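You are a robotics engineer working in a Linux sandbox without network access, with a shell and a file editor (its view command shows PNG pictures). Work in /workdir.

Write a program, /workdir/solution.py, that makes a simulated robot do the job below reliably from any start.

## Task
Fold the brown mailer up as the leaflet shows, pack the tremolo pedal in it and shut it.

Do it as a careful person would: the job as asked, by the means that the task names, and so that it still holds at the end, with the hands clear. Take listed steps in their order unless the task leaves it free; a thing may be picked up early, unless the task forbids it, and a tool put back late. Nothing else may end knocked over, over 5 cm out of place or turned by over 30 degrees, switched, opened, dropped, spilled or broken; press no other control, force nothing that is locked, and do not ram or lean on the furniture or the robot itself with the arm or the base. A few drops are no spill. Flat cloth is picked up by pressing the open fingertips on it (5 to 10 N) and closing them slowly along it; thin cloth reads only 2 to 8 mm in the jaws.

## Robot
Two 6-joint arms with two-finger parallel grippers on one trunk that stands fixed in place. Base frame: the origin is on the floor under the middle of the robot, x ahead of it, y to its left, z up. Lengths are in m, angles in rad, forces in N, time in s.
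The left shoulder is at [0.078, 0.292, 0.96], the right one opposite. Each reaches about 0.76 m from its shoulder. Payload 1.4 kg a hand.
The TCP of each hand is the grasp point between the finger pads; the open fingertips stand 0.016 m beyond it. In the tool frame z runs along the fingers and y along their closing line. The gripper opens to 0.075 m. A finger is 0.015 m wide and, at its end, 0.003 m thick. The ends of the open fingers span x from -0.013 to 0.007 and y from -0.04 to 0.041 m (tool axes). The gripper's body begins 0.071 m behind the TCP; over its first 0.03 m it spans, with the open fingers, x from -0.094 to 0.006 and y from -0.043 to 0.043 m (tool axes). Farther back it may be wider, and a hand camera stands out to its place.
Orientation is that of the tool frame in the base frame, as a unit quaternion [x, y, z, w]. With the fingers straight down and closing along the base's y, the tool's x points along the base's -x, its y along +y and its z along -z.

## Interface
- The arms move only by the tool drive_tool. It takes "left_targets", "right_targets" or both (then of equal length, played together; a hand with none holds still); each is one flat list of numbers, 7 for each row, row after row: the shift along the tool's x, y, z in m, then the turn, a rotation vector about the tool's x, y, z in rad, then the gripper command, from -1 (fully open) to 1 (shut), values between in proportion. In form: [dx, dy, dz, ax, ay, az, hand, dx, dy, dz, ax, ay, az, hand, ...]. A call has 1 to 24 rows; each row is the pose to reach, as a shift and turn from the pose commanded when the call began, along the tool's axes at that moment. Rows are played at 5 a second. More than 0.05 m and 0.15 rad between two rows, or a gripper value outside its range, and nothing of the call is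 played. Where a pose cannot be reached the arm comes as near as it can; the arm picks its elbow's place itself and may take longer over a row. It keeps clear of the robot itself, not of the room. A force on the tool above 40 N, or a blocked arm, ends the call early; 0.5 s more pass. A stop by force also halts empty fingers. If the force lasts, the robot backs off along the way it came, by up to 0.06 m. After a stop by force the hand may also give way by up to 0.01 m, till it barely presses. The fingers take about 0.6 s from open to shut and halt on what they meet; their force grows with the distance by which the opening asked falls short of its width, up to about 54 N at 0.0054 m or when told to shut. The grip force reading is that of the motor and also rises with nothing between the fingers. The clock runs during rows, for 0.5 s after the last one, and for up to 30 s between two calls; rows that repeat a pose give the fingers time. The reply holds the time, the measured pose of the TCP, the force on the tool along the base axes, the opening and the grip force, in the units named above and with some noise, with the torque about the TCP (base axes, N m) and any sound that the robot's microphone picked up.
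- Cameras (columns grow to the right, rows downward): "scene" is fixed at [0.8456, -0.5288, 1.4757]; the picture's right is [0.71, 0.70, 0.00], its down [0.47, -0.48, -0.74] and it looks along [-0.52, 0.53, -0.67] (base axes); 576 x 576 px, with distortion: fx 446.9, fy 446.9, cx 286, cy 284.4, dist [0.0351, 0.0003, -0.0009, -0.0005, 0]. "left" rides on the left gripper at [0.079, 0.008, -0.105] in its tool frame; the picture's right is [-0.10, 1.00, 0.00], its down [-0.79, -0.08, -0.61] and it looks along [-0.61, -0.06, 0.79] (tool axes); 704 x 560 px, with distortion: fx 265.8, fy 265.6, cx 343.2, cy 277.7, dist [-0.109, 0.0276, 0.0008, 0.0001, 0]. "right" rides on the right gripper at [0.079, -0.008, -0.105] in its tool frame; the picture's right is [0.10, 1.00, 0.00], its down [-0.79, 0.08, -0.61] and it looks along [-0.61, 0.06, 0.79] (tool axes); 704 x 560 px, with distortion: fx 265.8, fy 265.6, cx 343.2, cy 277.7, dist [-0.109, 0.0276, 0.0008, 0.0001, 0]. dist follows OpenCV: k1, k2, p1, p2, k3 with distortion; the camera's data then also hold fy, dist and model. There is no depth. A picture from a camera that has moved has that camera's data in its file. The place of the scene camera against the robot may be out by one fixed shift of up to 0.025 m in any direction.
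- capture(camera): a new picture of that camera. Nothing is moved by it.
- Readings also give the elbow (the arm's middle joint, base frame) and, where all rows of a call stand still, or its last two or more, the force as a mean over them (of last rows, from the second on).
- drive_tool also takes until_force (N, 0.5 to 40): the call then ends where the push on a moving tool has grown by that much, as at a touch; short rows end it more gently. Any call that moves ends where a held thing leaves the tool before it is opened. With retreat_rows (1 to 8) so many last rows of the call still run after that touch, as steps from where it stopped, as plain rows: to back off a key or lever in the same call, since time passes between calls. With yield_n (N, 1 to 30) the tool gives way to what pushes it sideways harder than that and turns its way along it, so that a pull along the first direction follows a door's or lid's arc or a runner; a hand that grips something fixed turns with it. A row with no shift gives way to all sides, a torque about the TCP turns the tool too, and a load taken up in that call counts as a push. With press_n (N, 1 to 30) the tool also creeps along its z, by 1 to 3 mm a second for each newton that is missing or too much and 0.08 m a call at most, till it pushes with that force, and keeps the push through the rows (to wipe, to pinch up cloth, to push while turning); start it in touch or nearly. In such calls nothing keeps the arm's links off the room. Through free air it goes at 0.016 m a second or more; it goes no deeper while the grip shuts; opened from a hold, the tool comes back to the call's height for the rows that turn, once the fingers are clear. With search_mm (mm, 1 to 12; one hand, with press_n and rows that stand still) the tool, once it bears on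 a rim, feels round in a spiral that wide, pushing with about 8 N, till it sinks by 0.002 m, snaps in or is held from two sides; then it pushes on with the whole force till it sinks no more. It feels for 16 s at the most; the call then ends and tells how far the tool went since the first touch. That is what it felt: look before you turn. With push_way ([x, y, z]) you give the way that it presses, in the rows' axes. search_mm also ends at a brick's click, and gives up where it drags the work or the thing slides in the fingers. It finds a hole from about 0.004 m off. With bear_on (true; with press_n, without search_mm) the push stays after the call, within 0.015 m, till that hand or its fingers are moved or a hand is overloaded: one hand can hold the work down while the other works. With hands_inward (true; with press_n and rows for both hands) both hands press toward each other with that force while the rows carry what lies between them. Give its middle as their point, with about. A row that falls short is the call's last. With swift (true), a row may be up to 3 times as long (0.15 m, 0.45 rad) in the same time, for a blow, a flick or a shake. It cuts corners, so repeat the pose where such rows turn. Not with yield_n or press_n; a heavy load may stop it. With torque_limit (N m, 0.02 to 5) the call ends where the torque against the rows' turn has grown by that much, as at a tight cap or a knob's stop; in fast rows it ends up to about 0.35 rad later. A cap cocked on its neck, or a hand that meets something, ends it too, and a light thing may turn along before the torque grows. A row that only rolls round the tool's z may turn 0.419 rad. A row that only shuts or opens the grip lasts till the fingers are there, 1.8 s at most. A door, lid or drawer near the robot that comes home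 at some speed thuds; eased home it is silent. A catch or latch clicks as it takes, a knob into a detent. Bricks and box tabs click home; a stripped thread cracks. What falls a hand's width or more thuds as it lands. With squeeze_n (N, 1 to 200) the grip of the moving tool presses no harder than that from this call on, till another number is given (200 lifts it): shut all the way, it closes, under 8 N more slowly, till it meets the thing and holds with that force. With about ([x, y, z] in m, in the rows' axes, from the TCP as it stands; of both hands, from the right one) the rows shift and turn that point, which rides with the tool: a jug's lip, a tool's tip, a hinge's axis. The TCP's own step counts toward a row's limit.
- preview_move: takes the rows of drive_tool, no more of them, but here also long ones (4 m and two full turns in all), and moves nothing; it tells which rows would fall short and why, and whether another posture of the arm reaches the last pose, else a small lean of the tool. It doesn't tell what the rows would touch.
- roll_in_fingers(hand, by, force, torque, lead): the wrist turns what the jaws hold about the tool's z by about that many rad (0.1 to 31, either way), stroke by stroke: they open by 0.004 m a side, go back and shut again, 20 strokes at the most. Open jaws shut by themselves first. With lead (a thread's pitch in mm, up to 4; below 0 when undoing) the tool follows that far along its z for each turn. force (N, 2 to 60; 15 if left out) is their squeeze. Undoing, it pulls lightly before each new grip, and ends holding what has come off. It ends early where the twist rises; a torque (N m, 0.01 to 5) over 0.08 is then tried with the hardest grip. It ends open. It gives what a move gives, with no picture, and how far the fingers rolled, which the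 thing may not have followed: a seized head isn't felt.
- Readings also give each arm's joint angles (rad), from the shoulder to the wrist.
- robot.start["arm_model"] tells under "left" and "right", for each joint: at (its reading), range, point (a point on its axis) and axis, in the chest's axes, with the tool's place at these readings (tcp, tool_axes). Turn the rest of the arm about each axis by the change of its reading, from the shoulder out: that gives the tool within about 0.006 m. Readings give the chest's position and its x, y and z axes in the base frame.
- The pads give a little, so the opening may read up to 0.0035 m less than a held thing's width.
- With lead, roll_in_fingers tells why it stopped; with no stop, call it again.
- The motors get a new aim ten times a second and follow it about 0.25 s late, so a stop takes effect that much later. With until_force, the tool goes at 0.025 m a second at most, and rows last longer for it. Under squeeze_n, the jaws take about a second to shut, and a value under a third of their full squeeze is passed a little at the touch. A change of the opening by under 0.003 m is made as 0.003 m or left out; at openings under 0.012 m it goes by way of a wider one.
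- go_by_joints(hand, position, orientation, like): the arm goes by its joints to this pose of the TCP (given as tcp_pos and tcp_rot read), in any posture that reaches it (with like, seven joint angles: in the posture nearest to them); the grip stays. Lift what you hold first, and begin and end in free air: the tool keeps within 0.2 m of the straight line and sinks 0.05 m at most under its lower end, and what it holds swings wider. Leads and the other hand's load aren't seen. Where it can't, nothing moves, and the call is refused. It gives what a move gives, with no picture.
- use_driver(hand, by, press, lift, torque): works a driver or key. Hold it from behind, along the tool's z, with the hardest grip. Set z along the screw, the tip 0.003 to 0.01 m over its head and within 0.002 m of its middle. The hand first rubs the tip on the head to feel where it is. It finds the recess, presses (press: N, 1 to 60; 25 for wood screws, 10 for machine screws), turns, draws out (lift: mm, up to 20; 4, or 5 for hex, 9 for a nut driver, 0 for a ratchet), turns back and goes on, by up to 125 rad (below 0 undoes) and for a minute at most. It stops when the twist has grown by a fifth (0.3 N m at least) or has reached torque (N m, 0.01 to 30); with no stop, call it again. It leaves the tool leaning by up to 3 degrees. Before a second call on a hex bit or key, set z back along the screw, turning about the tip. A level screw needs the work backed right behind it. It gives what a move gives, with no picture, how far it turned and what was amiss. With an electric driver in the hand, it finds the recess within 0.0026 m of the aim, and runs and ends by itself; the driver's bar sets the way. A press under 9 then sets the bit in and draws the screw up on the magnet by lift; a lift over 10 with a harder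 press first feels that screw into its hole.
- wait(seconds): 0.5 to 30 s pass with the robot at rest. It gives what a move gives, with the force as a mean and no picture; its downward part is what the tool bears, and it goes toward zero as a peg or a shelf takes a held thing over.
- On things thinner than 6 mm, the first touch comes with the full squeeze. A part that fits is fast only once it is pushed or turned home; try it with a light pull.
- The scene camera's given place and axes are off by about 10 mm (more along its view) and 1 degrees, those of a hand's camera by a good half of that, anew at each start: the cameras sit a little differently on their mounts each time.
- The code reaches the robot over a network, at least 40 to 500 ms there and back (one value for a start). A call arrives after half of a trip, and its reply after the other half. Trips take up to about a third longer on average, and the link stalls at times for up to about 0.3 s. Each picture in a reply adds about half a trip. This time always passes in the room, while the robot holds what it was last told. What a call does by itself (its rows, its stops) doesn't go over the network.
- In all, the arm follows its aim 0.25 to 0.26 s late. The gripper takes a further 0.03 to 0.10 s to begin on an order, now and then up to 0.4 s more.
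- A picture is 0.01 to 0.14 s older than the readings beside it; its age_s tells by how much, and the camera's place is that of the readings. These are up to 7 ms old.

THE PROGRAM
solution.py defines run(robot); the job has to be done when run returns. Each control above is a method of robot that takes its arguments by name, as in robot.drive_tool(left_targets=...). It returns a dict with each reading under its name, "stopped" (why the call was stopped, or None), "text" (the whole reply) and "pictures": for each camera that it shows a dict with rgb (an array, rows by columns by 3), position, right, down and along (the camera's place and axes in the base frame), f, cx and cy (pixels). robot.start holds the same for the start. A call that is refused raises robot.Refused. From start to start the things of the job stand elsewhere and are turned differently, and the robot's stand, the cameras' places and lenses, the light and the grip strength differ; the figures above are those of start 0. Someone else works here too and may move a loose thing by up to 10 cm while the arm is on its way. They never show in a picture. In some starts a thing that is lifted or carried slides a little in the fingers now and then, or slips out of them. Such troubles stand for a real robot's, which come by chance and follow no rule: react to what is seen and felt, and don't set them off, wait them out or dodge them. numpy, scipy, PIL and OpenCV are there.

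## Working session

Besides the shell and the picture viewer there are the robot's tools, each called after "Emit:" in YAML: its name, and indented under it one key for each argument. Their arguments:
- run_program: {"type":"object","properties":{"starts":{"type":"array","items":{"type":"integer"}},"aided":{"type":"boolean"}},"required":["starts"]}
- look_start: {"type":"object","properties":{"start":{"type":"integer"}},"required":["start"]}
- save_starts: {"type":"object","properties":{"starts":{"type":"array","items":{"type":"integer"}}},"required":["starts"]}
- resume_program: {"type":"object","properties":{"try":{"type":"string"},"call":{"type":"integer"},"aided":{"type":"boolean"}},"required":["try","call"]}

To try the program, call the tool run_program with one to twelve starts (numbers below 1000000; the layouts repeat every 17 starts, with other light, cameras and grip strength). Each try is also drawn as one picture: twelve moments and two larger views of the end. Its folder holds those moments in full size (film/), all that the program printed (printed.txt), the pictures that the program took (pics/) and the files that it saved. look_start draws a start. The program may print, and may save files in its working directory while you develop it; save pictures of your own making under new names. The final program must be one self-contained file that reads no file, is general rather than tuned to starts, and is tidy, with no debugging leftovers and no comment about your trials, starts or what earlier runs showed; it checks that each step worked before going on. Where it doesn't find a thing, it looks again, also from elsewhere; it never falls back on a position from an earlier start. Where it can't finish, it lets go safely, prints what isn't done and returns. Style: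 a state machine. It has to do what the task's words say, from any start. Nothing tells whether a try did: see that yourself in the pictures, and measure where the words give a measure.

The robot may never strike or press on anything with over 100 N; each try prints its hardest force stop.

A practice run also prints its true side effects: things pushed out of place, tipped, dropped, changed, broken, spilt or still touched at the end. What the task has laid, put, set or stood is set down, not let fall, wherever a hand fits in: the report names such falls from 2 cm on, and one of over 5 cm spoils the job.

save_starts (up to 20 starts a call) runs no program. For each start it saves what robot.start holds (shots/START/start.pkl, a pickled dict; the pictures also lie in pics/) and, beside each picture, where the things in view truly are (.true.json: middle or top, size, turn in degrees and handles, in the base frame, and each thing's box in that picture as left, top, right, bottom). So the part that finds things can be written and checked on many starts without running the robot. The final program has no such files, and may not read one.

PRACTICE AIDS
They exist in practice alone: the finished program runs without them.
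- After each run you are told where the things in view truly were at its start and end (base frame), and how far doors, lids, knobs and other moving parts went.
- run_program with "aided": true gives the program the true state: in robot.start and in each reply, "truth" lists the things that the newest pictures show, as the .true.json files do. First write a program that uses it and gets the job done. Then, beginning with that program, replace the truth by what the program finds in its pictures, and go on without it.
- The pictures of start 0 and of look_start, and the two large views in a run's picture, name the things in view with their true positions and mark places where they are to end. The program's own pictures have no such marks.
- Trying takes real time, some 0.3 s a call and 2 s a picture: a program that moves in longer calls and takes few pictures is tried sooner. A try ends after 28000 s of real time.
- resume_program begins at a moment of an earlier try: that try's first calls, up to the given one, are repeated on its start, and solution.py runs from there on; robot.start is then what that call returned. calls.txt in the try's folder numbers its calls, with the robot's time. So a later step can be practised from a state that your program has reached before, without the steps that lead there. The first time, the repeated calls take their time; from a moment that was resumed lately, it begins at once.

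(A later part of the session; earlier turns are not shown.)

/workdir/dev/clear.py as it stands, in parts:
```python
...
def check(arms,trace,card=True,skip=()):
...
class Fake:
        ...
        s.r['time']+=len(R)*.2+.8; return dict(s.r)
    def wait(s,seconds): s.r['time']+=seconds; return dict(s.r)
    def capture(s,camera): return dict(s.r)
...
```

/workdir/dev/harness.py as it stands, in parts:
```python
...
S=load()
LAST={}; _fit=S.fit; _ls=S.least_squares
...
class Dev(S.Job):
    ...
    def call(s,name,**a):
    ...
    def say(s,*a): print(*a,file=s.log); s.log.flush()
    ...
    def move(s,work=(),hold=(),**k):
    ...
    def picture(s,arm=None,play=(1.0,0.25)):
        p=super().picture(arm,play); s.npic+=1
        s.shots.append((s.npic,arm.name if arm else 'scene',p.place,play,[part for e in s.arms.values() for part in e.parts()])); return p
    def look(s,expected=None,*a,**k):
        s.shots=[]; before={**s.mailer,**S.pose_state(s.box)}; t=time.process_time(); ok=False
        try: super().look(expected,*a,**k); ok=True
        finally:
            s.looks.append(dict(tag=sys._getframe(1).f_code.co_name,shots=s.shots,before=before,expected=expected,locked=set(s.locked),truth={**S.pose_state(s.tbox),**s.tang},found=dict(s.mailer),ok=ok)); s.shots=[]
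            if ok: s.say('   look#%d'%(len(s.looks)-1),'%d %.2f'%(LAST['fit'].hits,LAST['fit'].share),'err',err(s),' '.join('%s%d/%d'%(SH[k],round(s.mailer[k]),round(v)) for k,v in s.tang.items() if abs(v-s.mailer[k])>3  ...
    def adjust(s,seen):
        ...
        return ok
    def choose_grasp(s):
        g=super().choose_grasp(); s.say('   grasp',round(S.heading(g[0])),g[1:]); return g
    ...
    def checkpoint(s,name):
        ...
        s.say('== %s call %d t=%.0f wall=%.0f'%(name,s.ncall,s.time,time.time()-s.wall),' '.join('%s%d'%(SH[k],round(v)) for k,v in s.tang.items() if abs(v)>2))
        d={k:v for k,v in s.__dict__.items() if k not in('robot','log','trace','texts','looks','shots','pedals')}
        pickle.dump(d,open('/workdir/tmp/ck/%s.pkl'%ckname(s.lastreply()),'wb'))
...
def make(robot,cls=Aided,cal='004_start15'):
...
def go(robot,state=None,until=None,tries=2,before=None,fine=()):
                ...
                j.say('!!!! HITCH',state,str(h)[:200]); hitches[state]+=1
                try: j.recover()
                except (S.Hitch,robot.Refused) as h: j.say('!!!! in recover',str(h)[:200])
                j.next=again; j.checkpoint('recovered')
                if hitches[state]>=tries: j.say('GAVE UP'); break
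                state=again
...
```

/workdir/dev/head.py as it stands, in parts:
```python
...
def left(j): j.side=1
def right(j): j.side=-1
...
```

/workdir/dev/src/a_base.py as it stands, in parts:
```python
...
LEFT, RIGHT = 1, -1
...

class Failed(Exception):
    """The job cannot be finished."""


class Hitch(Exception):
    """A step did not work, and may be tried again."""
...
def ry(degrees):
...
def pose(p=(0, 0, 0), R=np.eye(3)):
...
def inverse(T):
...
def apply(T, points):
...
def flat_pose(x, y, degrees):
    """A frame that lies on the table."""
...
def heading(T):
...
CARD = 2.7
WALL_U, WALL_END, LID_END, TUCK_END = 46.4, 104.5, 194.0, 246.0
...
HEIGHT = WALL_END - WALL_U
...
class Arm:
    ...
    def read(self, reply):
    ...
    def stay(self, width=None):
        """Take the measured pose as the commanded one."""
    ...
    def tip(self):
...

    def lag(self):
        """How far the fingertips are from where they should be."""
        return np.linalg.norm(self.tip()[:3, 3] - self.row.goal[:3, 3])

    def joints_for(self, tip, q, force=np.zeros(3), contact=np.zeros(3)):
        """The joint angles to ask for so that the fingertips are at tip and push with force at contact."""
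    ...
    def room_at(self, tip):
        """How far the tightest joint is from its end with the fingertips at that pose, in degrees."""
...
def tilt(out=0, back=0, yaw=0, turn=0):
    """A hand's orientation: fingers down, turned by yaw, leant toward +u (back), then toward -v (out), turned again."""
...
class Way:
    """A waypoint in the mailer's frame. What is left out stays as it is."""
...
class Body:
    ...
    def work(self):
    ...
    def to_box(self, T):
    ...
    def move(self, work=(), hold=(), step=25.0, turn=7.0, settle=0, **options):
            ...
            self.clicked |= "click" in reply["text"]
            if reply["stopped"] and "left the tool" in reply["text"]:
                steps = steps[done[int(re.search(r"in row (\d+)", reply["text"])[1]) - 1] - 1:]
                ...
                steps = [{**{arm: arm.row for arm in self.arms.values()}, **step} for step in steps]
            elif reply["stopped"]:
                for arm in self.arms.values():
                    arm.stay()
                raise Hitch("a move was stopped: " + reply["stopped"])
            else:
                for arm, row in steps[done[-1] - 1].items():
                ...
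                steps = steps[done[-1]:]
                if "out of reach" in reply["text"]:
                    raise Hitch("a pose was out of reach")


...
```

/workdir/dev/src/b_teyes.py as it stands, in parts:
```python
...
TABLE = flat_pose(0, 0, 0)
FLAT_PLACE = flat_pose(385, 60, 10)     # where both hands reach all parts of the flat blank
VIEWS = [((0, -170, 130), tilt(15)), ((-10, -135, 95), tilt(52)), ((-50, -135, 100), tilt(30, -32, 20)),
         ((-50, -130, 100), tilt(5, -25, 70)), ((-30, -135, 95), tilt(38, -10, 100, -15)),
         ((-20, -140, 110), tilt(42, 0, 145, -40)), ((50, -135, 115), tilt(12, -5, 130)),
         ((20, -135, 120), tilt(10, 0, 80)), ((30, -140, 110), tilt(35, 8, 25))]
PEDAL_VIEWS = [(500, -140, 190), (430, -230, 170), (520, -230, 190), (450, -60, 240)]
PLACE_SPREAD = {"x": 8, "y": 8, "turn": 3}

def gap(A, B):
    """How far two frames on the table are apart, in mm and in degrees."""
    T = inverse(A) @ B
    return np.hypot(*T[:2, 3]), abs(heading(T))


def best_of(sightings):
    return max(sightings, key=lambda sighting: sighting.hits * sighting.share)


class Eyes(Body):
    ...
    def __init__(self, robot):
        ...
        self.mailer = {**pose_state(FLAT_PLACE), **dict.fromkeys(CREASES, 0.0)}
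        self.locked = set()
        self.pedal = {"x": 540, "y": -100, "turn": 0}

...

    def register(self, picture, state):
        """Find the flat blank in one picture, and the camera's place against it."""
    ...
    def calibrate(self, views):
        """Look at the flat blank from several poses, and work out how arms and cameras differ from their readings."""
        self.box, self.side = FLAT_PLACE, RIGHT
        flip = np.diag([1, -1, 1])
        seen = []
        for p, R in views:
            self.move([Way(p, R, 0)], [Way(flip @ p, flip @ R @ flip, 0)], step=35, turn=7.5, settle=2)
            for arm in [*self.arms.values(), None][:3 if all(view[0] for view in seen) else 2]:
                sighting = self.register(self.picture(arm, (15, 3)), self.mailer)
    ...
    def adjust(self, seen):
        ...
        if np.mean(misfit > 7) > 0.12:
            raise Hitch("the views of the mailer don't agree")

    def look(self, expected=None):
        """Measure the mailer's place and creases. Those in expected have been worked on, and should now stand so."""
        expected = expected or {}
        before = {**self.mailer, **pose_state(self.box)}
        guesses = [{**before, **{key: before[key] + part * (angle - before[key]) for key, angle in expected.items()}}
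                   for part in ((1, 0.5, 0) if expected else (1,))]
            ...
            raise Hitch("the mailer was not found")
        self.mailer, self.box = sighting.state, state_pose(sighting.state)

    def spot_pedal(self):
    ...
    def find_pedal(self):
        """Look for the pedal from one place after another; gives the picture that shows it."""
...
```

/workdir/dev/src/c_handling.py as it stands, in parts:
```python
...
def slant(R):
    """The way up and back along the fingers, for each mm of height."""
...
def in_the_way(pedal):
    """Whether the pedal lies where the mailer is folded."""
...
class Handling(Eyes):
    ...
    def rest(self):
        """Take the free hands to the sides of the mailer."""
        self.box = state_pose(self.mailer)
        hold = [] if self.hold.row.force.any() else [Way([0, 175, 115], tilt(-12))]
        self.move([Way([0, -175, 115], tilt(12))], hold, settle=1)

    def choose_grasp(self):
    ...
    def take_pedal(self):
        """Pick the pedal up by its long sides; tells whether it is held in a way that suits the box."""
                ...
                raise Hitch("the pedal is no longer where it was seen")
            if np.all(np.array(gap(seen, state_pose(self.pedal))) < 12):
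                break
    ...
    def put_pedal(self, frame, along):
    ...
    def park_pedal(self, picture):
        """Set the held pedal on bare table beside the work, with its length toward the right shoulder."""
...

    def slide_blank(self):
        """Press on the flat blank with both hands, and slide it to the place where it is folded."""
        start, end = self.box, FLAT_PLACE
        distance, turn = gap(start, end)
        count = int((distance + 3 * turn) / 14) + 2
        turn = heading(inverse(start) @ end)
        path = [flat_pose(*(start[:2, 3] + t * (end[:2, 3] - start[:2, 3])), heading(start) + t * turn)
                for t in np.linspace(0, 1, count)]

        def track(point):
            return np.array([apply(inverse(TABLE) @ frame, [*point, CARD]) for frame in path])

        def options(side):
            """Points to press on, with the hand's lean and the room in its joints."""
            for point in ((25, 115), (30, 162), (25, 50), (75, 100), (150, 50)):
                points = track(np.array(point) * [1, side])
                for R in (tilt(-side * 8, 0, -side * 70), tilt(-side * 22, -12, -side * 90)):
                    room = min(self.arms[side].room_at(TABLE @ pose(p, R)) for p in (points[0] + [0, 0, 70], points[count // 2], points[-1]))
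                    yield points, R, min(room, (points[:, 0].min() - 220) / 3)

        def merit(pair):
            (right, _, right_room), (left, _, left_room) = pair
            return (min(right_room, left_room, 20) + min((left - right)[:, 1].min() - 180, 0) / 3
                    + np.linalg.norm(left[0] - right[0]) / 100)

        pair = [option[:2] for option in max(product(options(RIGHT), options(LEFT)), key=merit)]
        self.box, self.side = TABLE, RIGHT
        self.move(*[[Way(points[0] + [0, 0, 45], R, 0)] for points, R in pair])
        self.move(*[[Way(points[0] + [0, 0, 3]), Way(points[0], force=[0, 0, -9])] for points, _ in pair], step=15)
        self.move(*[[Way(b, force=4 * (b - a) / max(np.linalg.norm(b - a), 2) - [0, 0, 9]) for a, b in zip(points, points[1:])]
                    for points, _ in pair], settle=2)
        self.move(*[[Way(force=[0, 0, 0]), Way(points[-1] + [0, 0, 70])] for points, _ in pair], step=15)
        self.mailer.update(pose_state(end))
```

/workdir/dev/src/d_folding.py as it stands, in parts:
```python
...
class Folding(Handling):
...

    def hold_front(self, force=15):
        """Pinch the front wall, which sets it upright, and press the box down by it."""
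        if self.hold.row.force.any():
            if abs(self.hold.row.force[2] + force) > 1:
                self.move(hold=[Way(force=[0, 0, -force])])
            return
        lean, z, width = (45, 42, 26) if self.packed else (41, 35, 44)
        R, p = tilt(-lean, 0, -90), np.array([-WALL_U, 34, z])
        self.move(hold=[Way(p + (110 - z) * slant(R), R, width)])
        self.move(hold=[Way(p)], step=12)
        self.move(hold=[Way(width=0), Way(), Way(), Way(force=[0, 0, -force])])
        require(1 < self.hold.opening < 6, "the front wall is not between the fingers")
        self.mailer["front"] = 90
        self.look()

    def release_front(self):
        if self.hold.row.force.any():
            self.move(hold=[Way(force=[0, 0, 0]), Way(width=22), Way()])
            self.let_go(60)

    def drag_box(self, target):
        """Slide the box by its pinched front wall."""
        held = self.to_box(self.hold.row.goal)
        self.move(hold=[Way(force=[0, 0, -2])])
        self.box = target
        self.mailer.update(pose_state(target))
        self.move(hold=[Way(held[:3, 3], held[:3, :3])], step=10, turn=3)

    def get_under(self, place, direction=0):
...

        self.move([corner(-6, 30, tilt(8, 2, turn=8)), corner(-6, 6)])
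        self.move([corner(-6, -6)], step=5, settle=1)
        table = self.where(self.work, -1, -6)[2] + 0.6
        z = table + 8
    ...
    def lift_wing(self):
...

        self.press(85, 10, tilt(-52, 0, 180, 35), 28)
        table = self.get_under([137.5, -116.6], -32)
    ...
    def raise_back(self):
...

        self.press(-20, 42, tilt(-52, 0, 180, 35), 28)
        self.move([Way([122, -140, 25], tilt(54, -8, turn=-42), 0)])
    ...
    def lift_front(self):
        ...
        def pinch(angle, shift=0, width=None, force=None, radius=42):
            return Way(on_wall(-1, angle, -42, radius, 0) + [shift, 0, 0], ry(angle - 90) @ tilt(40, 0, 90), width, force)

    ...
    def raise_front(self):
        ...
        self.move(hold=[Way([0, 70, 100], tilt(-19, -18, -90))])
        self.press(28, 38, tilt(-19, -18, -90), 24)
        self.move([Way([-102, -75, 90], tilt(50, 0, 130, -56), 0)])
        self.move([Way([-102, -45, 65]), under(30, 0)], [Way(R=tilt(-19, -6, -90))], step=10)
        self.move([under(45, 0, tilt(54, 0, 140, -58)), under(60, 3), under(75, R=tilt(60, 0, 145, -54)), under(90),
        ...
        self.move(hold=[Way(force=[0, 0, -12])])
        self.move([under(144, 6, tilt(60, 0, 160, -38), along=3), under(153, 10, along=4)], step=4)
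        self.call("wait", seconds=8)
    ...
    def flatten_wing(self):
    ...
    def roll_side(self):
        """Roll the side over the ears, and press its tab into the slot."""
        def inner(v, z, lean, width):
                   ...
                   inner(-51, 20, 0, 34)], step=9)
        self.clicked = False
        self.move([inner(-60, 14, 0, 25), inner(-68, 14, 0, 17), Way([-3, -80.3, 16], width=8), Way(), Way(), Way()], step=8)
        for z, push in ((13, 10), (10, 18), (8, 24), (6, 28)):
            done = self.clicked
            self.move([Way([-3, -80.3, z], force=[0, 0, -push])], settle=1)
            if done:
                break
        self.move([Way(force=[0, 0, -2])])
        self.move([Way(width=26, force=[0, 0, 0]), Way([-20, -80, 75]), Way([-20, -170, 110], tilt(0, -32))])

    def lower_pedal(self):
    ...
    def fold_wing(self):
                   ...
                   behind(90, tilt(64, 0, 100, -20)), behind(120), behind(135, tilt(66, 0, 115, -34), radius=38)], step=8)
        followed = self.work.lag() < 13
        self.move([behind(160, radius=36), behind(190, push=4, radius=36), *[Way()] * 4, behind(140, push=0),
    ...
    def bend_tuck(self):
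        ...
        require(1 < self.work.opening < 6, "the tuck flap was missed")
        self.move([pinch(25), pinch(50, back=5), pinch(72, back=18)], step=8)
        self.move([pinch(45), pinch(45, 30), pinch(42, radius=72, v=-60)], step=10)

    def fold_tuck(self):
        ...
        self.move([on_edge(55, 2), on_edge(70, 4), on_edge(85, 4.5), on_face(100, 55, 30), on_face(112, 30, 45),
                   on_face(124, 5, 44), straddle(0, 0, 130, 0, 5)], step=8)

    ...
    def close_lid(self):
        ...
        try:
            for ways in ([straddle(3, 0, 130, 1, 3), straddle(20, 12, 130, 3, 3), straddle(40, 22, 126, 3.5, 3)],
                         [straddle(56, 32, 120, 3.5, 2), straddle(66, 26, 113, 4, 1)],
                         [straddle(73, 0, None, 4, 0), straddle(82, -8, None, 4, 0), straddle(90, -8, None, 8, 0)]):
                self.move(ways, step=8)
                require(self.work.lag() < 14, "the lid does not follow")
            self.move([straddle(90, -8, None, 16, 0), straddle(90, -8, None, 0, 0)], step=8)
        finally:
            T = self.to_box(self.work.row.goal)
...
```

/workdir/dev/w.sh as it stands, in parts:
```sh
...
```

```bash
cd /workdir/dev; python3 - <<'E'
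import re
def sub(f,a,b,n=1):
    s=open('src/'+f).read(); assert s.count(a)>=1,(f,a); assert n==0 or s.count(a)==n,(f,a,s.count(a)); open('src/'+f,'w').write(s.replace(a,b))
# ---- base
sub('a_base.py','''class Failed(Exception):
    """The job cannot be finished."""


''','')
sub('a_base.py','''        self.clicked = False

    @property''','''        self.clicked = False
        self.adrift = False     # whether a stop has left the commanded poses uncertain

    @property''')
sub('a_base.py','''            if reply["stopped"] and "left the tool" in reply["text"]:''','''            trouble = reply["stopped"] or re.search(".*out of reach.*|$", reply["text"])[0]
            self.adrift |= bool(trouble)
            if "left the tool" in trouble:''')
sub('a_base.py','''            elif reply["stopped"]:
                for arm in self.arms.values():
                    arm.stay()
                raise Hitch("a move was stopped: " + reply["stopped"])
''','''            elif trouble:
                for arm in self.arms.values() if reply["stopped"] else targets:
                    arm.stay()
                raise Hitch(trouble)
''')
sub('a_base.py','''                if "out of reach" in reply["text"]:
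                    raise Hitch("a pose was out of reach")
''','''
    def reset_commands(self):
        """With the hands in free air, tell the arms outright the poses that their moves are reckoned from."""
        for arm in self.arms.values():
            T = arm.commanded
            self.call("go_by_joints", hand=arm.name, position=(T[:3, 3] / 1000).tolist(),
                      orientation=Rotation.from_matrix(T[:3, :3]).as_quat().tolist(), like=np.insert(arm.q, 2, 0).tolist())
        self.adrift = False
''')
sub('a_base.py','''    def lag(self):
        """How far the fingertips are from where they should be."""
        return np.linalg.norm(self.tip()[:3, 3] - self.row.goal[:3, 3])
''','''    def lag(self):
        """The way from where the fingertips are to where they should be."""
        return self.row.goal[:3, 3] - self.tip()[:3, 3]
''')
sub('a_base.py','''    def joints_for(''','''    def follows(self):
        return np.linalg.norm(self.lag()) < 14

    def joints_for(''')
# ---- eyes
sub('b_teyes.py','flat_pose(385, 60, 10)','flat_pose(390, 55, 9)')
sub('b_teyes.py','''def gap(A, B):
    """How far two frames on the table are apart, in mm and in degrees."""
    T = inverse(A) @ B
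    return np.hypot(*T[:2, 3]), abs(heading(T))
''','''def gap(A, B):
    """How far two frames on the table are apart, in mm and in degrees."""
    T = inverse(A) @ B
    return np.hypot(*T[:2, 3]), abs(heading(T))


def near(A, B, distance, turn):
    return np.all(np.array(gap(A, B)) < (distance, turn))
''')
sub('b_teyes.py','''        self.locked = set()
''','''        self.locked = set()     # creases that can't move any more
        self.expected = {}      # the angles of those that have been worked on since the last look, if all went well
        self.calibrated = False
''')
sub('b_teyes.py','''            raise Hitch("the views of the mailer don't agree")

    def look(self, expected=None):
        """Measure the mailer's place and creases. Those in expected have been worked on, and should now stand so."""
        expected = expected or {}
        before = {**self.mailer, **pose_state(self.box)}
''','''            raise Hitch("the views of the mailer don't agree")
        self.calibrated = True

    def look(self):
        """Measure the mailer's place and creases."""
        before, expected = self.mailer, self.expected
''')
sub('b_teyes.py','''        self.mailer, self.box = sighting.state, state_pose(sighting.state)
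''','''        self.mailer, self.box, self.expected = sighting.state, state_pose(sighting.state), {}

    def station(self):
        """The mailer's frame, or the place that is meant for it if it lies far from there."""
        frame = state_pose(self.mailer)
        return frame if near(frame, FLAT_PLACE, 80, 25) else FLAT_PLACE

    def look_around(self):
        """Look for the mailer with both hands, from one place after another."""
        for p, R in LOOKOUTS:
            self.box = self.station()
            self.take_view(p, R)
            with suppress(Hitch):
                return self.look()
        raise Hitch("the mailer was not found")
''')
sub('b_teyes.py','''    def register(''','''    def take_view(self, p, R):
        """Take the working hand to this pose, and the other to its mirror image."""
        flip = np.diag([1, -1, 1])
        self.move([Way(p, R, 0)], [Way(flip @ p, flip @ R @ flip, 0)], step=35, turn=7.5, settle=2)

    def register(''')
sub('b_teyes.py','''        flip = np.diag([1, -1, 1])
        seen = []
        for p, R in views:
            self.move([Way(p, R, 0)], [Way(flip @ p, flip @ R @ flip, 0)], step=35, turn=7.5, settle=2)
''','''        seen = []
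        for p, R in views:
            self.take_view(p, R)
''')
sub('b_teyes.py','''PEDAL_VIEWS =''','''LOOKOUTS = [((0, -175, 115), tilt(12)), ((-30, -170, 120), tilt(38, 0, 90)), ((0, -200, 200), tilt(15, -10))]
PEDAL_VIEWS =''')
open('src/b_teyes.py','a').write('''
    def pedal_in_box(self):
        """Look into the box with the right hand's camera."""
        self.box, self.side = state_pose(self.mailer), RIGHT
        self.move([Way([-15, -75, 135], tilt(20, 0, 90))], settle=1)
        picture = self.picture(self.work)
        top = [(u, v, 35) for u in range(-36, 37, 4) for v in range(-70, 71, 4)]
        seen = np.mean(picture.sample(PEDAL, picture.project(apply(self.box, top))) > 0.3)
        self.move([Way([-20, -170, 120], tilt(32, 0, 90))], settle=1)
        return seen > 0.08
''')
# ---- handling
sub('c_handling.py','''        self.box = state_pose(self.mailer)
        hold = [] if self.hold.row.force.any() else [Way([0, 175, 115], tilt(-12))]
        self.move([Way([0, -175, 115], tilt(12))], hold, settle=1)
''','''        self.box = self.station()
        self.move([Way([0, -175, 115], tilt(12))], [Way([0, 175, 115], tilt(-12))], settle=1)
        if self.adrift:
            self.reset_commands()
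''')
sub('c_handling.py','Take the free hands','Take the hands')
sub('c_handling.py','if np.all(np.array(gap(seen, state_pose(self.pedal))) < 12):','if near(seen, state_pose(self.pedal), 12, 12):')
s=open('src/c_handling.py').read(); s=s[:s.index('    def slide_blank')]
s+='''    def slide_blank(self):
        """Press on the flat blank with both hands, and slide it toward the place where it is folded."""
        start = self.box
        shift, turn = (FLAT_PLACE - start)[:2, 3], heading(inverse(start) @ FLAT_PLACE)
        part = 1 if abs(turn) < 45 else 0.5
        count = int(part * (np.linalg.norm(shift) + 3 * abs(turn)) / 25) + 2
        path = [flat_pose(*(start[:2, 3] + t * shift), heading(start) + t * turn) for t in np.linspace(0, part, count)]

        def options(side):
            """Tracks of points to press on, with the hand's lean and the room that the arm has."""
            for u, v in ((25, 115), (30, 162), (25, 50), (75, 100), (150, 50)):
                track = np.array([apply(inverse(TABLE) @ frame, [u, side * v, CARD]) for frame in path])
                x, y, _ = track.T
                space = min(x.min() - 220, 520 - x.max(), 800 - (x + y).max()) / 3
                for R in (tilt(-side * 8, 0, -side * 70), tilt(-side * 22, -12, -side * 90)):
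                    yield track, R, min(space, *(self.arms[side].room_at(TABLE @ pose(p, R))
                                                 for p in (track[0] + [0, 0, 70], track[count // 2], track[-1])))

        def merit(pair):
            (right, _, right_room), (left, _, left_room) = pair
            return (min(right_room, 20) + min(left_room, 20) + min((left - right)[:, 1].min() - 180, 0) / 3
                    + np.linalg.norm(left[0] - right[0]) / 100)

        tracks, leans, _ = zip(*max(product(options(RIGHT), options(LEFT)), key=merit))
        self.box, self.side, self.mailer = TABLE, RIGHT, {**self.mailer, **pose_state(path[-1])}
        arms, press = (self.work, self.hold), np.array([0, 0, -11])
        self.move(*[[Way(track[0] + [0, 0, 45], R, 0)] for track, R in zip(tracks, leans)])
        self.move(*[[Way(track[0] + [0, 0, 6]), Way(track[0], force=0.6 * press)] for track in tracks], step=15, settle=1)
        tracks = [track - [0, 0, arm.lag()[2]] for track, arm in zip(tracks, arms)]
        drags = [2 * (track[1] - track[0]) / max(np.linalg.norm(track[1] - track[0]), 4) for track in tracks]
        for k in (*range(1, count), -1, -1):
            self.move(*[[Way(track[k], force=press + drag)] for track, drag in zip(tracks, drags)], step=12, settle=1)
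            drags = [np.clip(drag + 0.2 * arm.lag(), [-6, -6, 0], [6, 6, 0]) for drag, arm in zip(drags, arms)]
        self.move(*[[Way(force=0.7 * press), Way(force=[0, 0, 0]), Way(track[-1] + [0, 0, 70])] for track in tracks], step=15)
'''
open('src/c_handling.py','w').write(s)
# ---- folding
s=open('src/d_folding.py').read(); a=s.index('    def hold_front'); b=s.index('    def release_front')
s=s[:a]+'''    def hold_front(self, force=15):
        """Pinch the front wall, which sets it upright; by it, slide the box to its place and press it down."""
        if not self.hold.row.force.any():
            lean, z, width = (45, 42, 26) if self.packed else (41, 35, 44)
            R, p = tilt(-lean, 0, -90), np.array([-WALL_U, 34, z])
            self.move(hold=[Way(p + (110 - z) * slant(R), R, width)])
            self.move(hold=[Way(p)], step=12)
            self.move(hold=[Way(width=0), Way(), Way(), Way(force=[0, 0, -force])])
            require(1 < self.hold.opening < 6, "the front wall is not between the fingers")
            self.mailer["front"] = 90
            self.look()
        place = FOLD_PLACE[LEFT if self.locked else RIGHT]
        if not near(self.box, place, 22, 7):
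            self.drag_box(place)
            self.look()
        if abs(self.hold.row.force[2] + force) > 1:
            self.move(hold=[Way(force=[0, 0, -force])])

'''+s[b:]
open('src/d_folding.py','w').write(s)
sub('d_folding.py','''        """Slide the box by its pinched front wall."""
        held = self.to_box(self.hold.row.goal)
        self.move(hold=[Way(force=[0, 0, -2])])
''','''        """Slide the box by its pinched front wall, with the other hand beside it."""
        held, beside = (self.to_box(arm.row.goal) for arm in (self.hold, self.work))
        self.move(hold=[Way(force=[0, 0, -2])])
''')
sub('d_folding.py','''        self.move(hold=[Way(held[:3, 3], held[:3, :3])], step=10, turn=3)''','''        self.move([Way(beside[:3, 3])], [Way(held[:3, 3], held[:3, :3])], step=10, turn=3, settle=1)''')
sub('d_folding.py','''        self.move([corner(-6, 30, tilt(8, 2, turn=8)), corner(-6, 6)])
        self.move([corner(-6, -6)], step=5, settle=1)
''','''        self.move([corner(-11, 30, tilt(8, 2, turn=8)), corner(-11, 7)])
        self.move([corner(-11, -5)], step=4, settle=1)
''')
sub('d_folding.py','self.press(85, 10, tilt(-52, 0, 180, 35), 28)','self.press(85, 10, tilt(-15, -15), 22)')
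sub('d_folding.py','self.press(-20, 42, tilt(-52, 0, 180, 35), 28)','self.press(-20, 42, tilt(-52, 0, 184, 39), 24)')
sub('d_folding.py','''            return Way(on_wall(-1, angle, -42, radius, 0) + [shift, 0, 0], ry(angle - 90) @ tilt(40, 0, 90), width, force)''',
'''            return Way(on_wall(-1, angle, -42, radius, 0) + [shift, 0, 0], ry(max(angle - 90, -39)) @ tilt(40, 0, 90),
                       width, force)''')
sub('d_folding.py','self.press(28, 38, tilt(-19, -18, -90), 24)','self.press(32, 42, tilt(-19, -18, -90), 22)')
sub('d_folding.py','[Way(R=tilt(-19, -6, -90))], step=10)','[Way(R=tilt(-19, -4, -90))], step=10)')
sub('d_folding.py','under(153, 10, along=4)], step=4)','under(150, 8, along=4)], step=4)')
sub('d_folding.py','''        self.clicked = False
        self.move([inner(-60, 14, 0, 25), inner(-68, 14, 0, 17), Way([-3, -80.3, 16], width=8), Way(), Way(), Way()], step=8)
        for z, push in ((13, 10), (10, 18), (8, 24), (6, 28)):
            done = self.clicked
            self.move([Way([-3, -80.3, z], force=[0, 0, -push])], settle=1)
            if done:
                break
        self.move([Way(force=[0, 0, -2])])
        self.move([Way(width=26, force=[0, 0, 0]), Way([-20, -80, 75]), Way([-20, -170, 110], tilt(0, -32))])
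''','''        self.move([inner(-60, 14, 0, 25), inner(-68, 14, 0, 17)], step=8)

    def seat_side(self):
        """With the fingers astride the rolled side, squeeze it lightly and stroke it down till its tab clicks."""
        for squeeze in (10, 16):
            self.move([Way([-3, -80.3, 20], width=17)])
            self.move([Way(width=0), *[Way()] * 5], squeeze_n=squeeze)
            for z, push in ((15, 8), (11, 14), (8, 20)):
                done = self.clicked
                self.move([Way([-3, -80.3, z], force=[0, 0, -push])], step=3, settle=1)
                if done or self.work.felt[2] > 26:
                    break
            self.move([Way(force=[0, 0, -2])])
            self.move([Way(width=20, force=[0, 0, 0]), Way()], squeeze_n=200)
            if self.clicked:
                break
        self.move([Way(width=26), Way([-20, -80, 75]), Way([-20, -170, 110], tilt(0, -32))])
''')
sub('d_folding.py','''"""Roll the side over the ears, and press its tab into the slot."""''','''"""Roll the side over the ears."""''')
sub('d_folding.py','followed = self.work.lag() < 13','followed = self.work.follows()')
sub('d_folding.py','require(self.work.lag() < 14,','require(self.work.follows(),')
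sub('d_folding.py','on_face(124, 5, 44), straddle(0, 0, 130, 0, 5)]','on_face(120, 5, 46), straddle(0, 0, 126, 0, 5)]')
sub('d_folding.py','[straddle(3, 0, 130, 1, 3), straddle(20, 12, 130, 3, 3), straddle(40, 22, 126, 3.5, 3)]','[straddle(3, 0, 126, 1, 3), straddle(20, 12, 125, 3, 3), straddle(40, 22, 122, 3.5, 3)]')
sub('d_folding.py','[straddle(56, 32, 120, 3.5, 2), straddle(66, 26, 113, 4, 1)]','[straddle(56, 32, 117, 3.5, 2), straddle(66, 26, 110, 4, 1)]')
sub('d_folding.py','''            self.move([straddle(90, -8, None, 16, 0), straddle(90, -8, None, 0, 0)], step=8)
''','''            self.move([straddle(90, -8, None, 14, 0)], step=8, settle=15)
            self.move([Way(force=[0, 0, 0])])
''')
open('src/d_folding.py','a').write('''
    def press_lid(self):
        """Press a nearly shut lid down at its front edge, and keep it so while its crease sets."""
        self.move([Way([-32, -120, 115], tilt(20, 0, 90), 0), Way([-32, 0, 115])])
        self.move([Way([-32, 0, HEIGHT + CARD], force=[0, 0, -2]), Way(force=[0, 0, -12])], step=8)
        self.call("wait", seconds=15)
        self.move([Way(force=[0, 0, 0]), Way([-32, -20, 115])], step=15)
''')
E
cat > src/e_job.py <<'E'
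# ---------------------------------------------------------------- the state machine

class Job(Folding):
    """One method for each state. It does its step, checks the outcome, and raises Hitch if that is wrong."""

    def survey(self):
        self.calibrate(VIEWS[0:1] + VIEWS[3:6:2] + VIEWS[8:])

    def full_survey(self):
        self.calibrate(VIEWS)

    def clear_pedal(self):
        picture = self.find_pedal()
        if in_the_way(self.pedal):
            self.take_pedal()
            self.park_pedal(picture)
            self.find_pedal()
            require(not in_the_way(self.pedal), "the pedal still lies in the way")

    def place_blank(self):
        self.look()
        for slides in range(7):
            if near(self.box, FLAT_PLACE, 6 + 1.5 * slides, 2 + 0.4 * slides):
                return
            self.slide_blank()
            self.rest()
            self.look()
        raise Hitch("the blank would not slide into place")

    def measure(self):
        self.calibrate(VIEWS)
        require(near(self.box, FLAT_PLACE, 20, 6), "the blank is not in its place")

    def open_way(self):
        wing = "wing", self.side
        if self.mailer[wing] < 15 and self.mailer["back"] < 15:
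            require(near(self.box, FLAT_PLACE, 20, 6), "the blank is not in its place")
            self.expected = {wing: 27}
            self.lift_wing()
            self.look()
            require(self.mailer[wing] > 15, "the wing did not come up")

    def back_wall(self):
        if self.mailer["back"] < 62:
            self.expected = {"back": 79, ("back ear", LEFT): -15, ("back ear", RIGHT): -15}
            self.raise_back()
            self.rest()
            self.look()
            require(self.mailer["back"] >= 62, "the back wall did not stay up")

    def start_front_wall(self):
        if self.mailer["front"] < 38:
            self.expected = {"front": 54, "back": min(self.mailer["back"], 74)}
            self.lift_front()
            self.rest()
            self.look()
            require(self.mailer["front"] >= 38, "the front wall did not come up")

    def front_wall(self):
        if self.mailer["front"] < 74:
            self.expected = {"front": 85, ("front ear", LEFT): -12, ("front ear", RIGHT): -12}
            self.raise_front()
            self.take_view((-30, -160, 110), tilt(40, 0, 90))
            self.look()
            require(self.mailer["front"] >= 74, "the front wall did not stay up")

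    def ears(self):
        self.hold_front()
        if self.mailer["wing", self.side] > 12:
            self.expected = {("wing", self.side): -4}
            self.flatten_wing()
            self.look()
        ears = dict.fromkeys((("front ear", self.side), ("back ear", self.side)), 91)
        self.expected = {**ears, "back": self.mailer["back"] - 8 * (not self.locked)}
        self.fold_ear(-1)
        self.fold_ear(1)
        self.set_ears()
        self.look()
        require(min(self.mailer[ear] for ear in ears) > 10, "an ear still sticks out")
        self.mailer.update(ears)

    def side_up(self):
        outer, top, inner = ((key, self.side) for key in ("outer", "top", "inner"))
        if self.mailer[outer] + self.mailer[top] < 30:
            self.hold_front(22)
            self.expected = {outer: 35, top: 36, inner: 18}
            self.raise_side()
            self.look()
            require(self.mailer[outer] + self.mailer[top] >= 30, "the side did not come up")

    def side_locked(self):
        outer, top, inner = ((key, self.side) for key in ("outer", "top", "inner"))
        self.hold_front()
        stands = self.mailer[outer] > 80 and self.mailer[top] + self.mailer[inner] > 160
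        if self.mailer["back"] < 84 and not stands:
            self.expected = {"back": 88}
            self.square_back()
            self.look()
        self.expected, self.clicked = {outer: 90, top: 85, inner: 95}, False
        if stands:
            self.move([Way([-20, -150, 110], tilt(0, -32), 30), Way([-20, -80, 85]), Way([-3, -80, 30])], step=15)
        else:
            self.roll_side()
        self.seat_side()
        require(self.clicked or stands, "the side did not click home")
        locked = {**self.expected, "front": 90, "back": 89, ("front ear", self.side): 90, ("back ear", self.side): 90}
        self.mailer.update(locked)
        self.locked.update(locked)
        self.expected = {}

    def change_hands(self):
        self.look()
        self.hold_front()
        self.release_front()
        self.move([Way([-20, -170, 115], tilt(38, 0, 90))], [Way([-30, 165, 110])], settle=1)
        self.look()

    def free_box(self):
        self.release_front()
        self.rest()
        self.look()

    def pack_pedal(self):
        if not self.pedal_in_box():
            picture = self.find_pedal()
            if not self.take_pedal():
                self.park_pedal(picture)
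                require(self.take_pedal(), "the pedal cannot be taken in a way that suits the box")
            self.lower_pedal()
            require(self.pedal_in_box(), "the pedal is not in the box")
        self.packed = True
        self.look()

    def wing(self):
        self.hold_front()
        self.expected = {("wing", self.side): 90}
        followed = self.fold_wing()
        self.look()
        require(followed and self.mailer["wing", self.side] > 70, "the wing did not stay in")

    def tuck(self):
        if self.mailer["tuck"] < 25:
            self.hold_front()
            self.expected = {"tuck": 40}
            self.bend_tuck()
            self.mailer["tuck"] = 40

    def lid(self):
        if self.mailer["lid"] > 62 and self.mailer["tuck"] > 80:
            self.expected = {"lid": 90, "tuck": 90}
            self.press_lid()
        else:
            require(self.mailer["lid"] < 25, "the lid stands half open")
            self.hold_front()
            self.expected = {"lid": 90, "tuck": 90}
            self.fold_tuck()
            self.close_lid()
        self.rest()
        self.take_view((-10, -155, 80), tilt(52))
        self.call("wait", seconds=4)
        self.look()
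        require(self.mailer["lid"] > 84 and self.mailer["tuck"] > 80, "the lid did not stay shut")
        self.rest()

    def withdraw(self):
        """Set down what is held, and draw both hands out of the mailer."""
        held, self.taken_from = self.taken_from, None
        if held and self.arms[RIGHT].opening > 38:
            self.side = RIGHT
            self.put_pedal(*held)
        self.box = self.station()
        for self.side in sorted((LEFT, RIGHT), key=lambda side: self.arms[side].row.force[2], reverse=True):
            T = self.to_box(self.work.row.goal)
            u, v, z = T[:3, 3] - np.clip(90 - T[2, 3], 0, 60) * T[:3, 2]
            self.move([Way(force=[0, 0, 0])], squeeze_n=200)
            self.move([Way(width=max(self.work.row.width, 22 * (self.work.opening > 1))), Way(), Way([u, v, z]),
                       Way([np.clip(u, -60, 100), min(v, -175), max(z, 115)])], step=15)
        self.rest()

    def recover(self):
        """Get the hands clear and see how the mailer stands; tells whether that worked."""
        for _ in range(3):
            with suppress(Hitch, self.robot.Refused):
                self.withdraw()
                if self.calibrated:
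                    self.look_around()
                return True
        return False


# Each state: the side that works in it, its method, the state that follows it, and the one after a hitch.
STATES = {
    "survey": (RIGHT, "survey", "clear pedal", "full survey"),
    "full survey": (RIGHT, "full_survey", "clear pedal", "full survey"),
    "clear pedal": (RIGHT, "clear_pedal", "place blank", "clear pedal"),
    "place blank": (RIGHT, "place_blank", "measure", "place blank"),
    "measure": (RIGHT, "measure", "open way", "place blank"),
    "open way": (LEFT, "open_way", "back wall", "place blank"),
    "back wall": (LEFT, "back_wall", "start front wall", "open way"),
    "start front wall": (RIGHT, "start_front_wall", "front wall", "start front wall"),
    "front wall": (RIGHT, "front_wall", "right ears", "start front wall"),
    "right ears": (RIGHT, "ears", "right side up", "right ears"),
    "right side up": (RIGHT, "side_up", "right side locked", "right side up"),
    "right side locked": (RIGHT, "side_locked", "change hands", "right side up"),
    "change hands": (RIGHT, "change_hands", "left ears", "change hands"),
    "left ears": (LEFT, "ears", "left side up", "left ears"),
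    "left side up": (LEFT, "side_up", "left side locked", "left side up"),
    "left side locked": (LEFT, "side_locked", "free box", "left side up"),
    "free box": (LEFT, "free_box", "pack pedal", "free box"),
    "pack pedal": (RIGHT, "pack_pedal", "left wing", "pack pedal"),
    "left wing": (LEFT, "wing", "free box again", "left wing"),
    "free box again": (LEFT, "free_box", "right wing", "free box again"),
    "right wing": (RIGHT, "wing", "tuck", "right wing"),
    "tuck": (RIGHT, "tuck", "lid", "tuck"),
    "lid": (RIGHT, "lid", None, "lid"),
}
TRIES = 4


def run(robot):
    job, state, hitches = Job(robot), "survey", Counter()
    while state:
        job.side, method, following, again = STATES[state]
        try:
            getattr(job, method)()
            state = following
        except (Hitch, robot.Refused) as hitch:
            print(f"{state}: {hitch}")
            hitches[state] += 1
            if not job.recover() or hitches[state] == TRIES:
                print("Not done:", ", ".join(list(STATES)[list(STATES).index(state):]))
                return
            state = again
    print("The mailer is folded, packed and shut.")
E
python3 - <<'E'
s=open('/workdir/dev/harness.py').read()
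s=s.replace('''    def look(s,expected=None,*a,**k):
        s.shots=[]; before={**s.mailer,**S.pose_state(s.box)}; t=time.process_time(); ok=False
        try: super().look(expected,*a,**k); ok=True
''','''    def look(s):
        s.shots=[]; before=dict(s.mailer); expected=dict(s.expected); t=time.process_time(); ok=False
        try: super().look(); ok=True
''')
s=s.replace('''            if ok: s.say('   look#''','''            if not ok: s.say('   look#%d FAILED %d %.2f'%(len(s.looks)-1,LAST['fit'].hits,LAST['fit'].share))
            if ok: s.say('   look#''')
s=s.replace('''                try: j.recover()
                except (S.Hitch,robot.Refused) as h: j.say('!!!! in recover',str(h)[:200])
                j.next=again; j.checkpoint('recovered')
                if hitches[state]>=tries: j''','''                ok=j.recover()
                j.next=again; j.checkpoint('recovered' if ok else 'NOT RECOVERED')
                if hitches[state]>=tries or not ok: j''')
s=s.replace('''    def choose_grasp(s):''','''    def pedal_in_box(s):
        r=super().pedal_in_box(); p=s.lastpic; top=[(u,v,35) for u in range(-36,37,4) for v in range(-70,71,4)]; t=getattr(s,'tpedal',None)
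        s.say('   in box',r,'%.2f'%np.mean(p.sample(S.PEDAL,p.project(S.apply(s.box,top)))>0.3),'true',t and np.round(S.apply(S.inverse(s.rawbox),np.array(t['centre'])*1000)).tolist(),t and (round(t['yaw']+90-S.heading(s.rawbox)),t.get('tilt'))); return r
    def choose_grasp(s):''')
s=s.replace("p=super().picture(arm,play); s.npic+=1","p=super().picture(arm,play); s.npic+=1; s.lastpic=p").replace("'shots','pedals')","'shots','pedals','lastpic')")
open('/workdir/dev/harness.py','w').write(s)
s=open('/workdir/dev/clear.py').read()
s=s.replace("    def wait(s,","    def go_by_joints(s,**k): return dict(s.r)\n    Refused=KeyError\n    def wait(s,")
open('/workdir/dev/clear.py','w').write(s)
E
python3 /tmp/f1.py 2>&1 | cut -c1-170 | head -40
```

```text
-- 0 [[57.0, -208.0, -2.0], [91.0, 114.0, 1.0]]
1 <module> r j4 7
-- 1 [[5.0, -90.0, -3.0], [131.0, 157.0, 0.0]]
-- 2 [[187.0, -146.0, -1.0], [2.0, 59.0, -2.0]]
-- 3 [[-39.0, -244.0, -7.0], [157.0, -99.0, 1.0]]
-- 4 [[15.0, -84.0, -3.0], [193.0, 46.0, -0.0]]
-- 5 [[150.0, -252.0, -3.0], [30.0, -77.0, -2.0]]
-- 6 [[-69.0, -145.0, -10.0], [-13.0, 59.0, -0.0]]
-- 7 [[32.0, -185.0, -2.0], [184.0, 34.0, 0.0]]
-- 8 [[42.0, -164.0, -2.0], [147.0, 142.0, 1.0]]
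1 <module> r j4 7
-- 9 [[-86.0, -205.0, -8.0], [93.0, -75.0, 1.0]]
-- 10 [[-51.0, -157.0, -8.0], [143.0, -85.0, 1.0]]
-- 11 [[-20.0, -246.0, -4.0], [83.0, 11.0, 1.0]]
-- 12 [[-49.0, -153.0, -7.0], [149.0, -93.0, 1.0]]
-- 13 [[-17.0, -263.0, -6.0], [88.0, 43.0, 1.0]]
-- 14 [[-3.0, -122.0, -6.0], [180.0, -23.0, -1.0]]
12 rest r j4 3; cmd r j4 3
-- 15 [[37.0, -164.0, -2.0], [43.0, 160.0, -0.0]]
-- 16 [[-28.0, -214.0, -7.0], [174.0, -77.0, 1.0]]
```

```bash
cd /workdir/dev; python3 - <<'E'
def sub(f,a,b,n=1):
    s=open('src/'+f).read(); assert s.count(a)==n,(f,a,s.count(a)); open('src/'+f,'w').write(s.replace(a,b))
sub('b_teyes.py','near(frame, FLAT_PLACE, 80, 25)','near(frame, FLAT_PLACE, 80, 20)')
sub('d_folding.py','''pinch(72, back=18)], step=8)
''','''pinch(72, back=18)], step=8)
        require(self.work.opening > 1, "the tuck flap slipped out")
''')
E
cat > /tmp/f3.py <<'E'
"whole job with a fake robot: syntax and clearances"
import sys; sys.path.insert(0,'/workdir/dev')
from clear import *
os.chdir('/workdir/tmp')
j=make(Fake(15),cls=Dev,cal=None); j.verbose=False; j.side=-1
j.rawbox=j.tbox=j.box=S.FLAT_PLACE; j.ttilt=(0,0); j.mailer.update(S.pose_state(j.tbox)); j.calibrated=True
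S.require=lambda *a:None
def look():
    j.mailer.update(j.expected); j.expected={}; j.tbox=j.box=S.state_pose(j.mailer)
j.look=look; j.carry=lambda w,**k:j.move(w,**k); j.spot_pedal=lambda:True
class P:
    def sample(s,*a): return np.zeros(3)
    def project(s,*a): return 0
j.lastpic=P(); j.picture=lambda *a:P(); j.pedal=dict(x=620,y=-175,turn=-78)
j.rest(); state='open way'
while state:
    j.side,m,state,_=S.STATES[state]; getattr(j,m)()
    if m in('side_locked',): pass
j.side=-1; j.lid(); j.adrift=True; j.recover()
print(j.time)
check(j.arms,j.trace,card=False)
E
python3 /tmp/f3.py 2>&1 | cut -c1-170 | head -60
```

```text
607.0000000000003
8 lift_wing l.f11 leaflet -2; l.plate leaflet -4
13 raise_back l.plate leaflet -15; l.m5 leaflet -42; l.m6 leaflet -10
14 raise_back l.m5 leaflet -32
103 fold_ear l.plate leaflet -2; l.m5 leaflet -8
104 fold_ear l.plate leaflet -0; l.m5 leaflet -5
180 fold_tuck L.plate R.f11 11
186 close_lid cmd L.plate R.f11 8
```

```bash
cd /workdir; dev/w.sh <<'E'
def run(robot): go(robot,tries=3)
E
```

```text
(no output)
```

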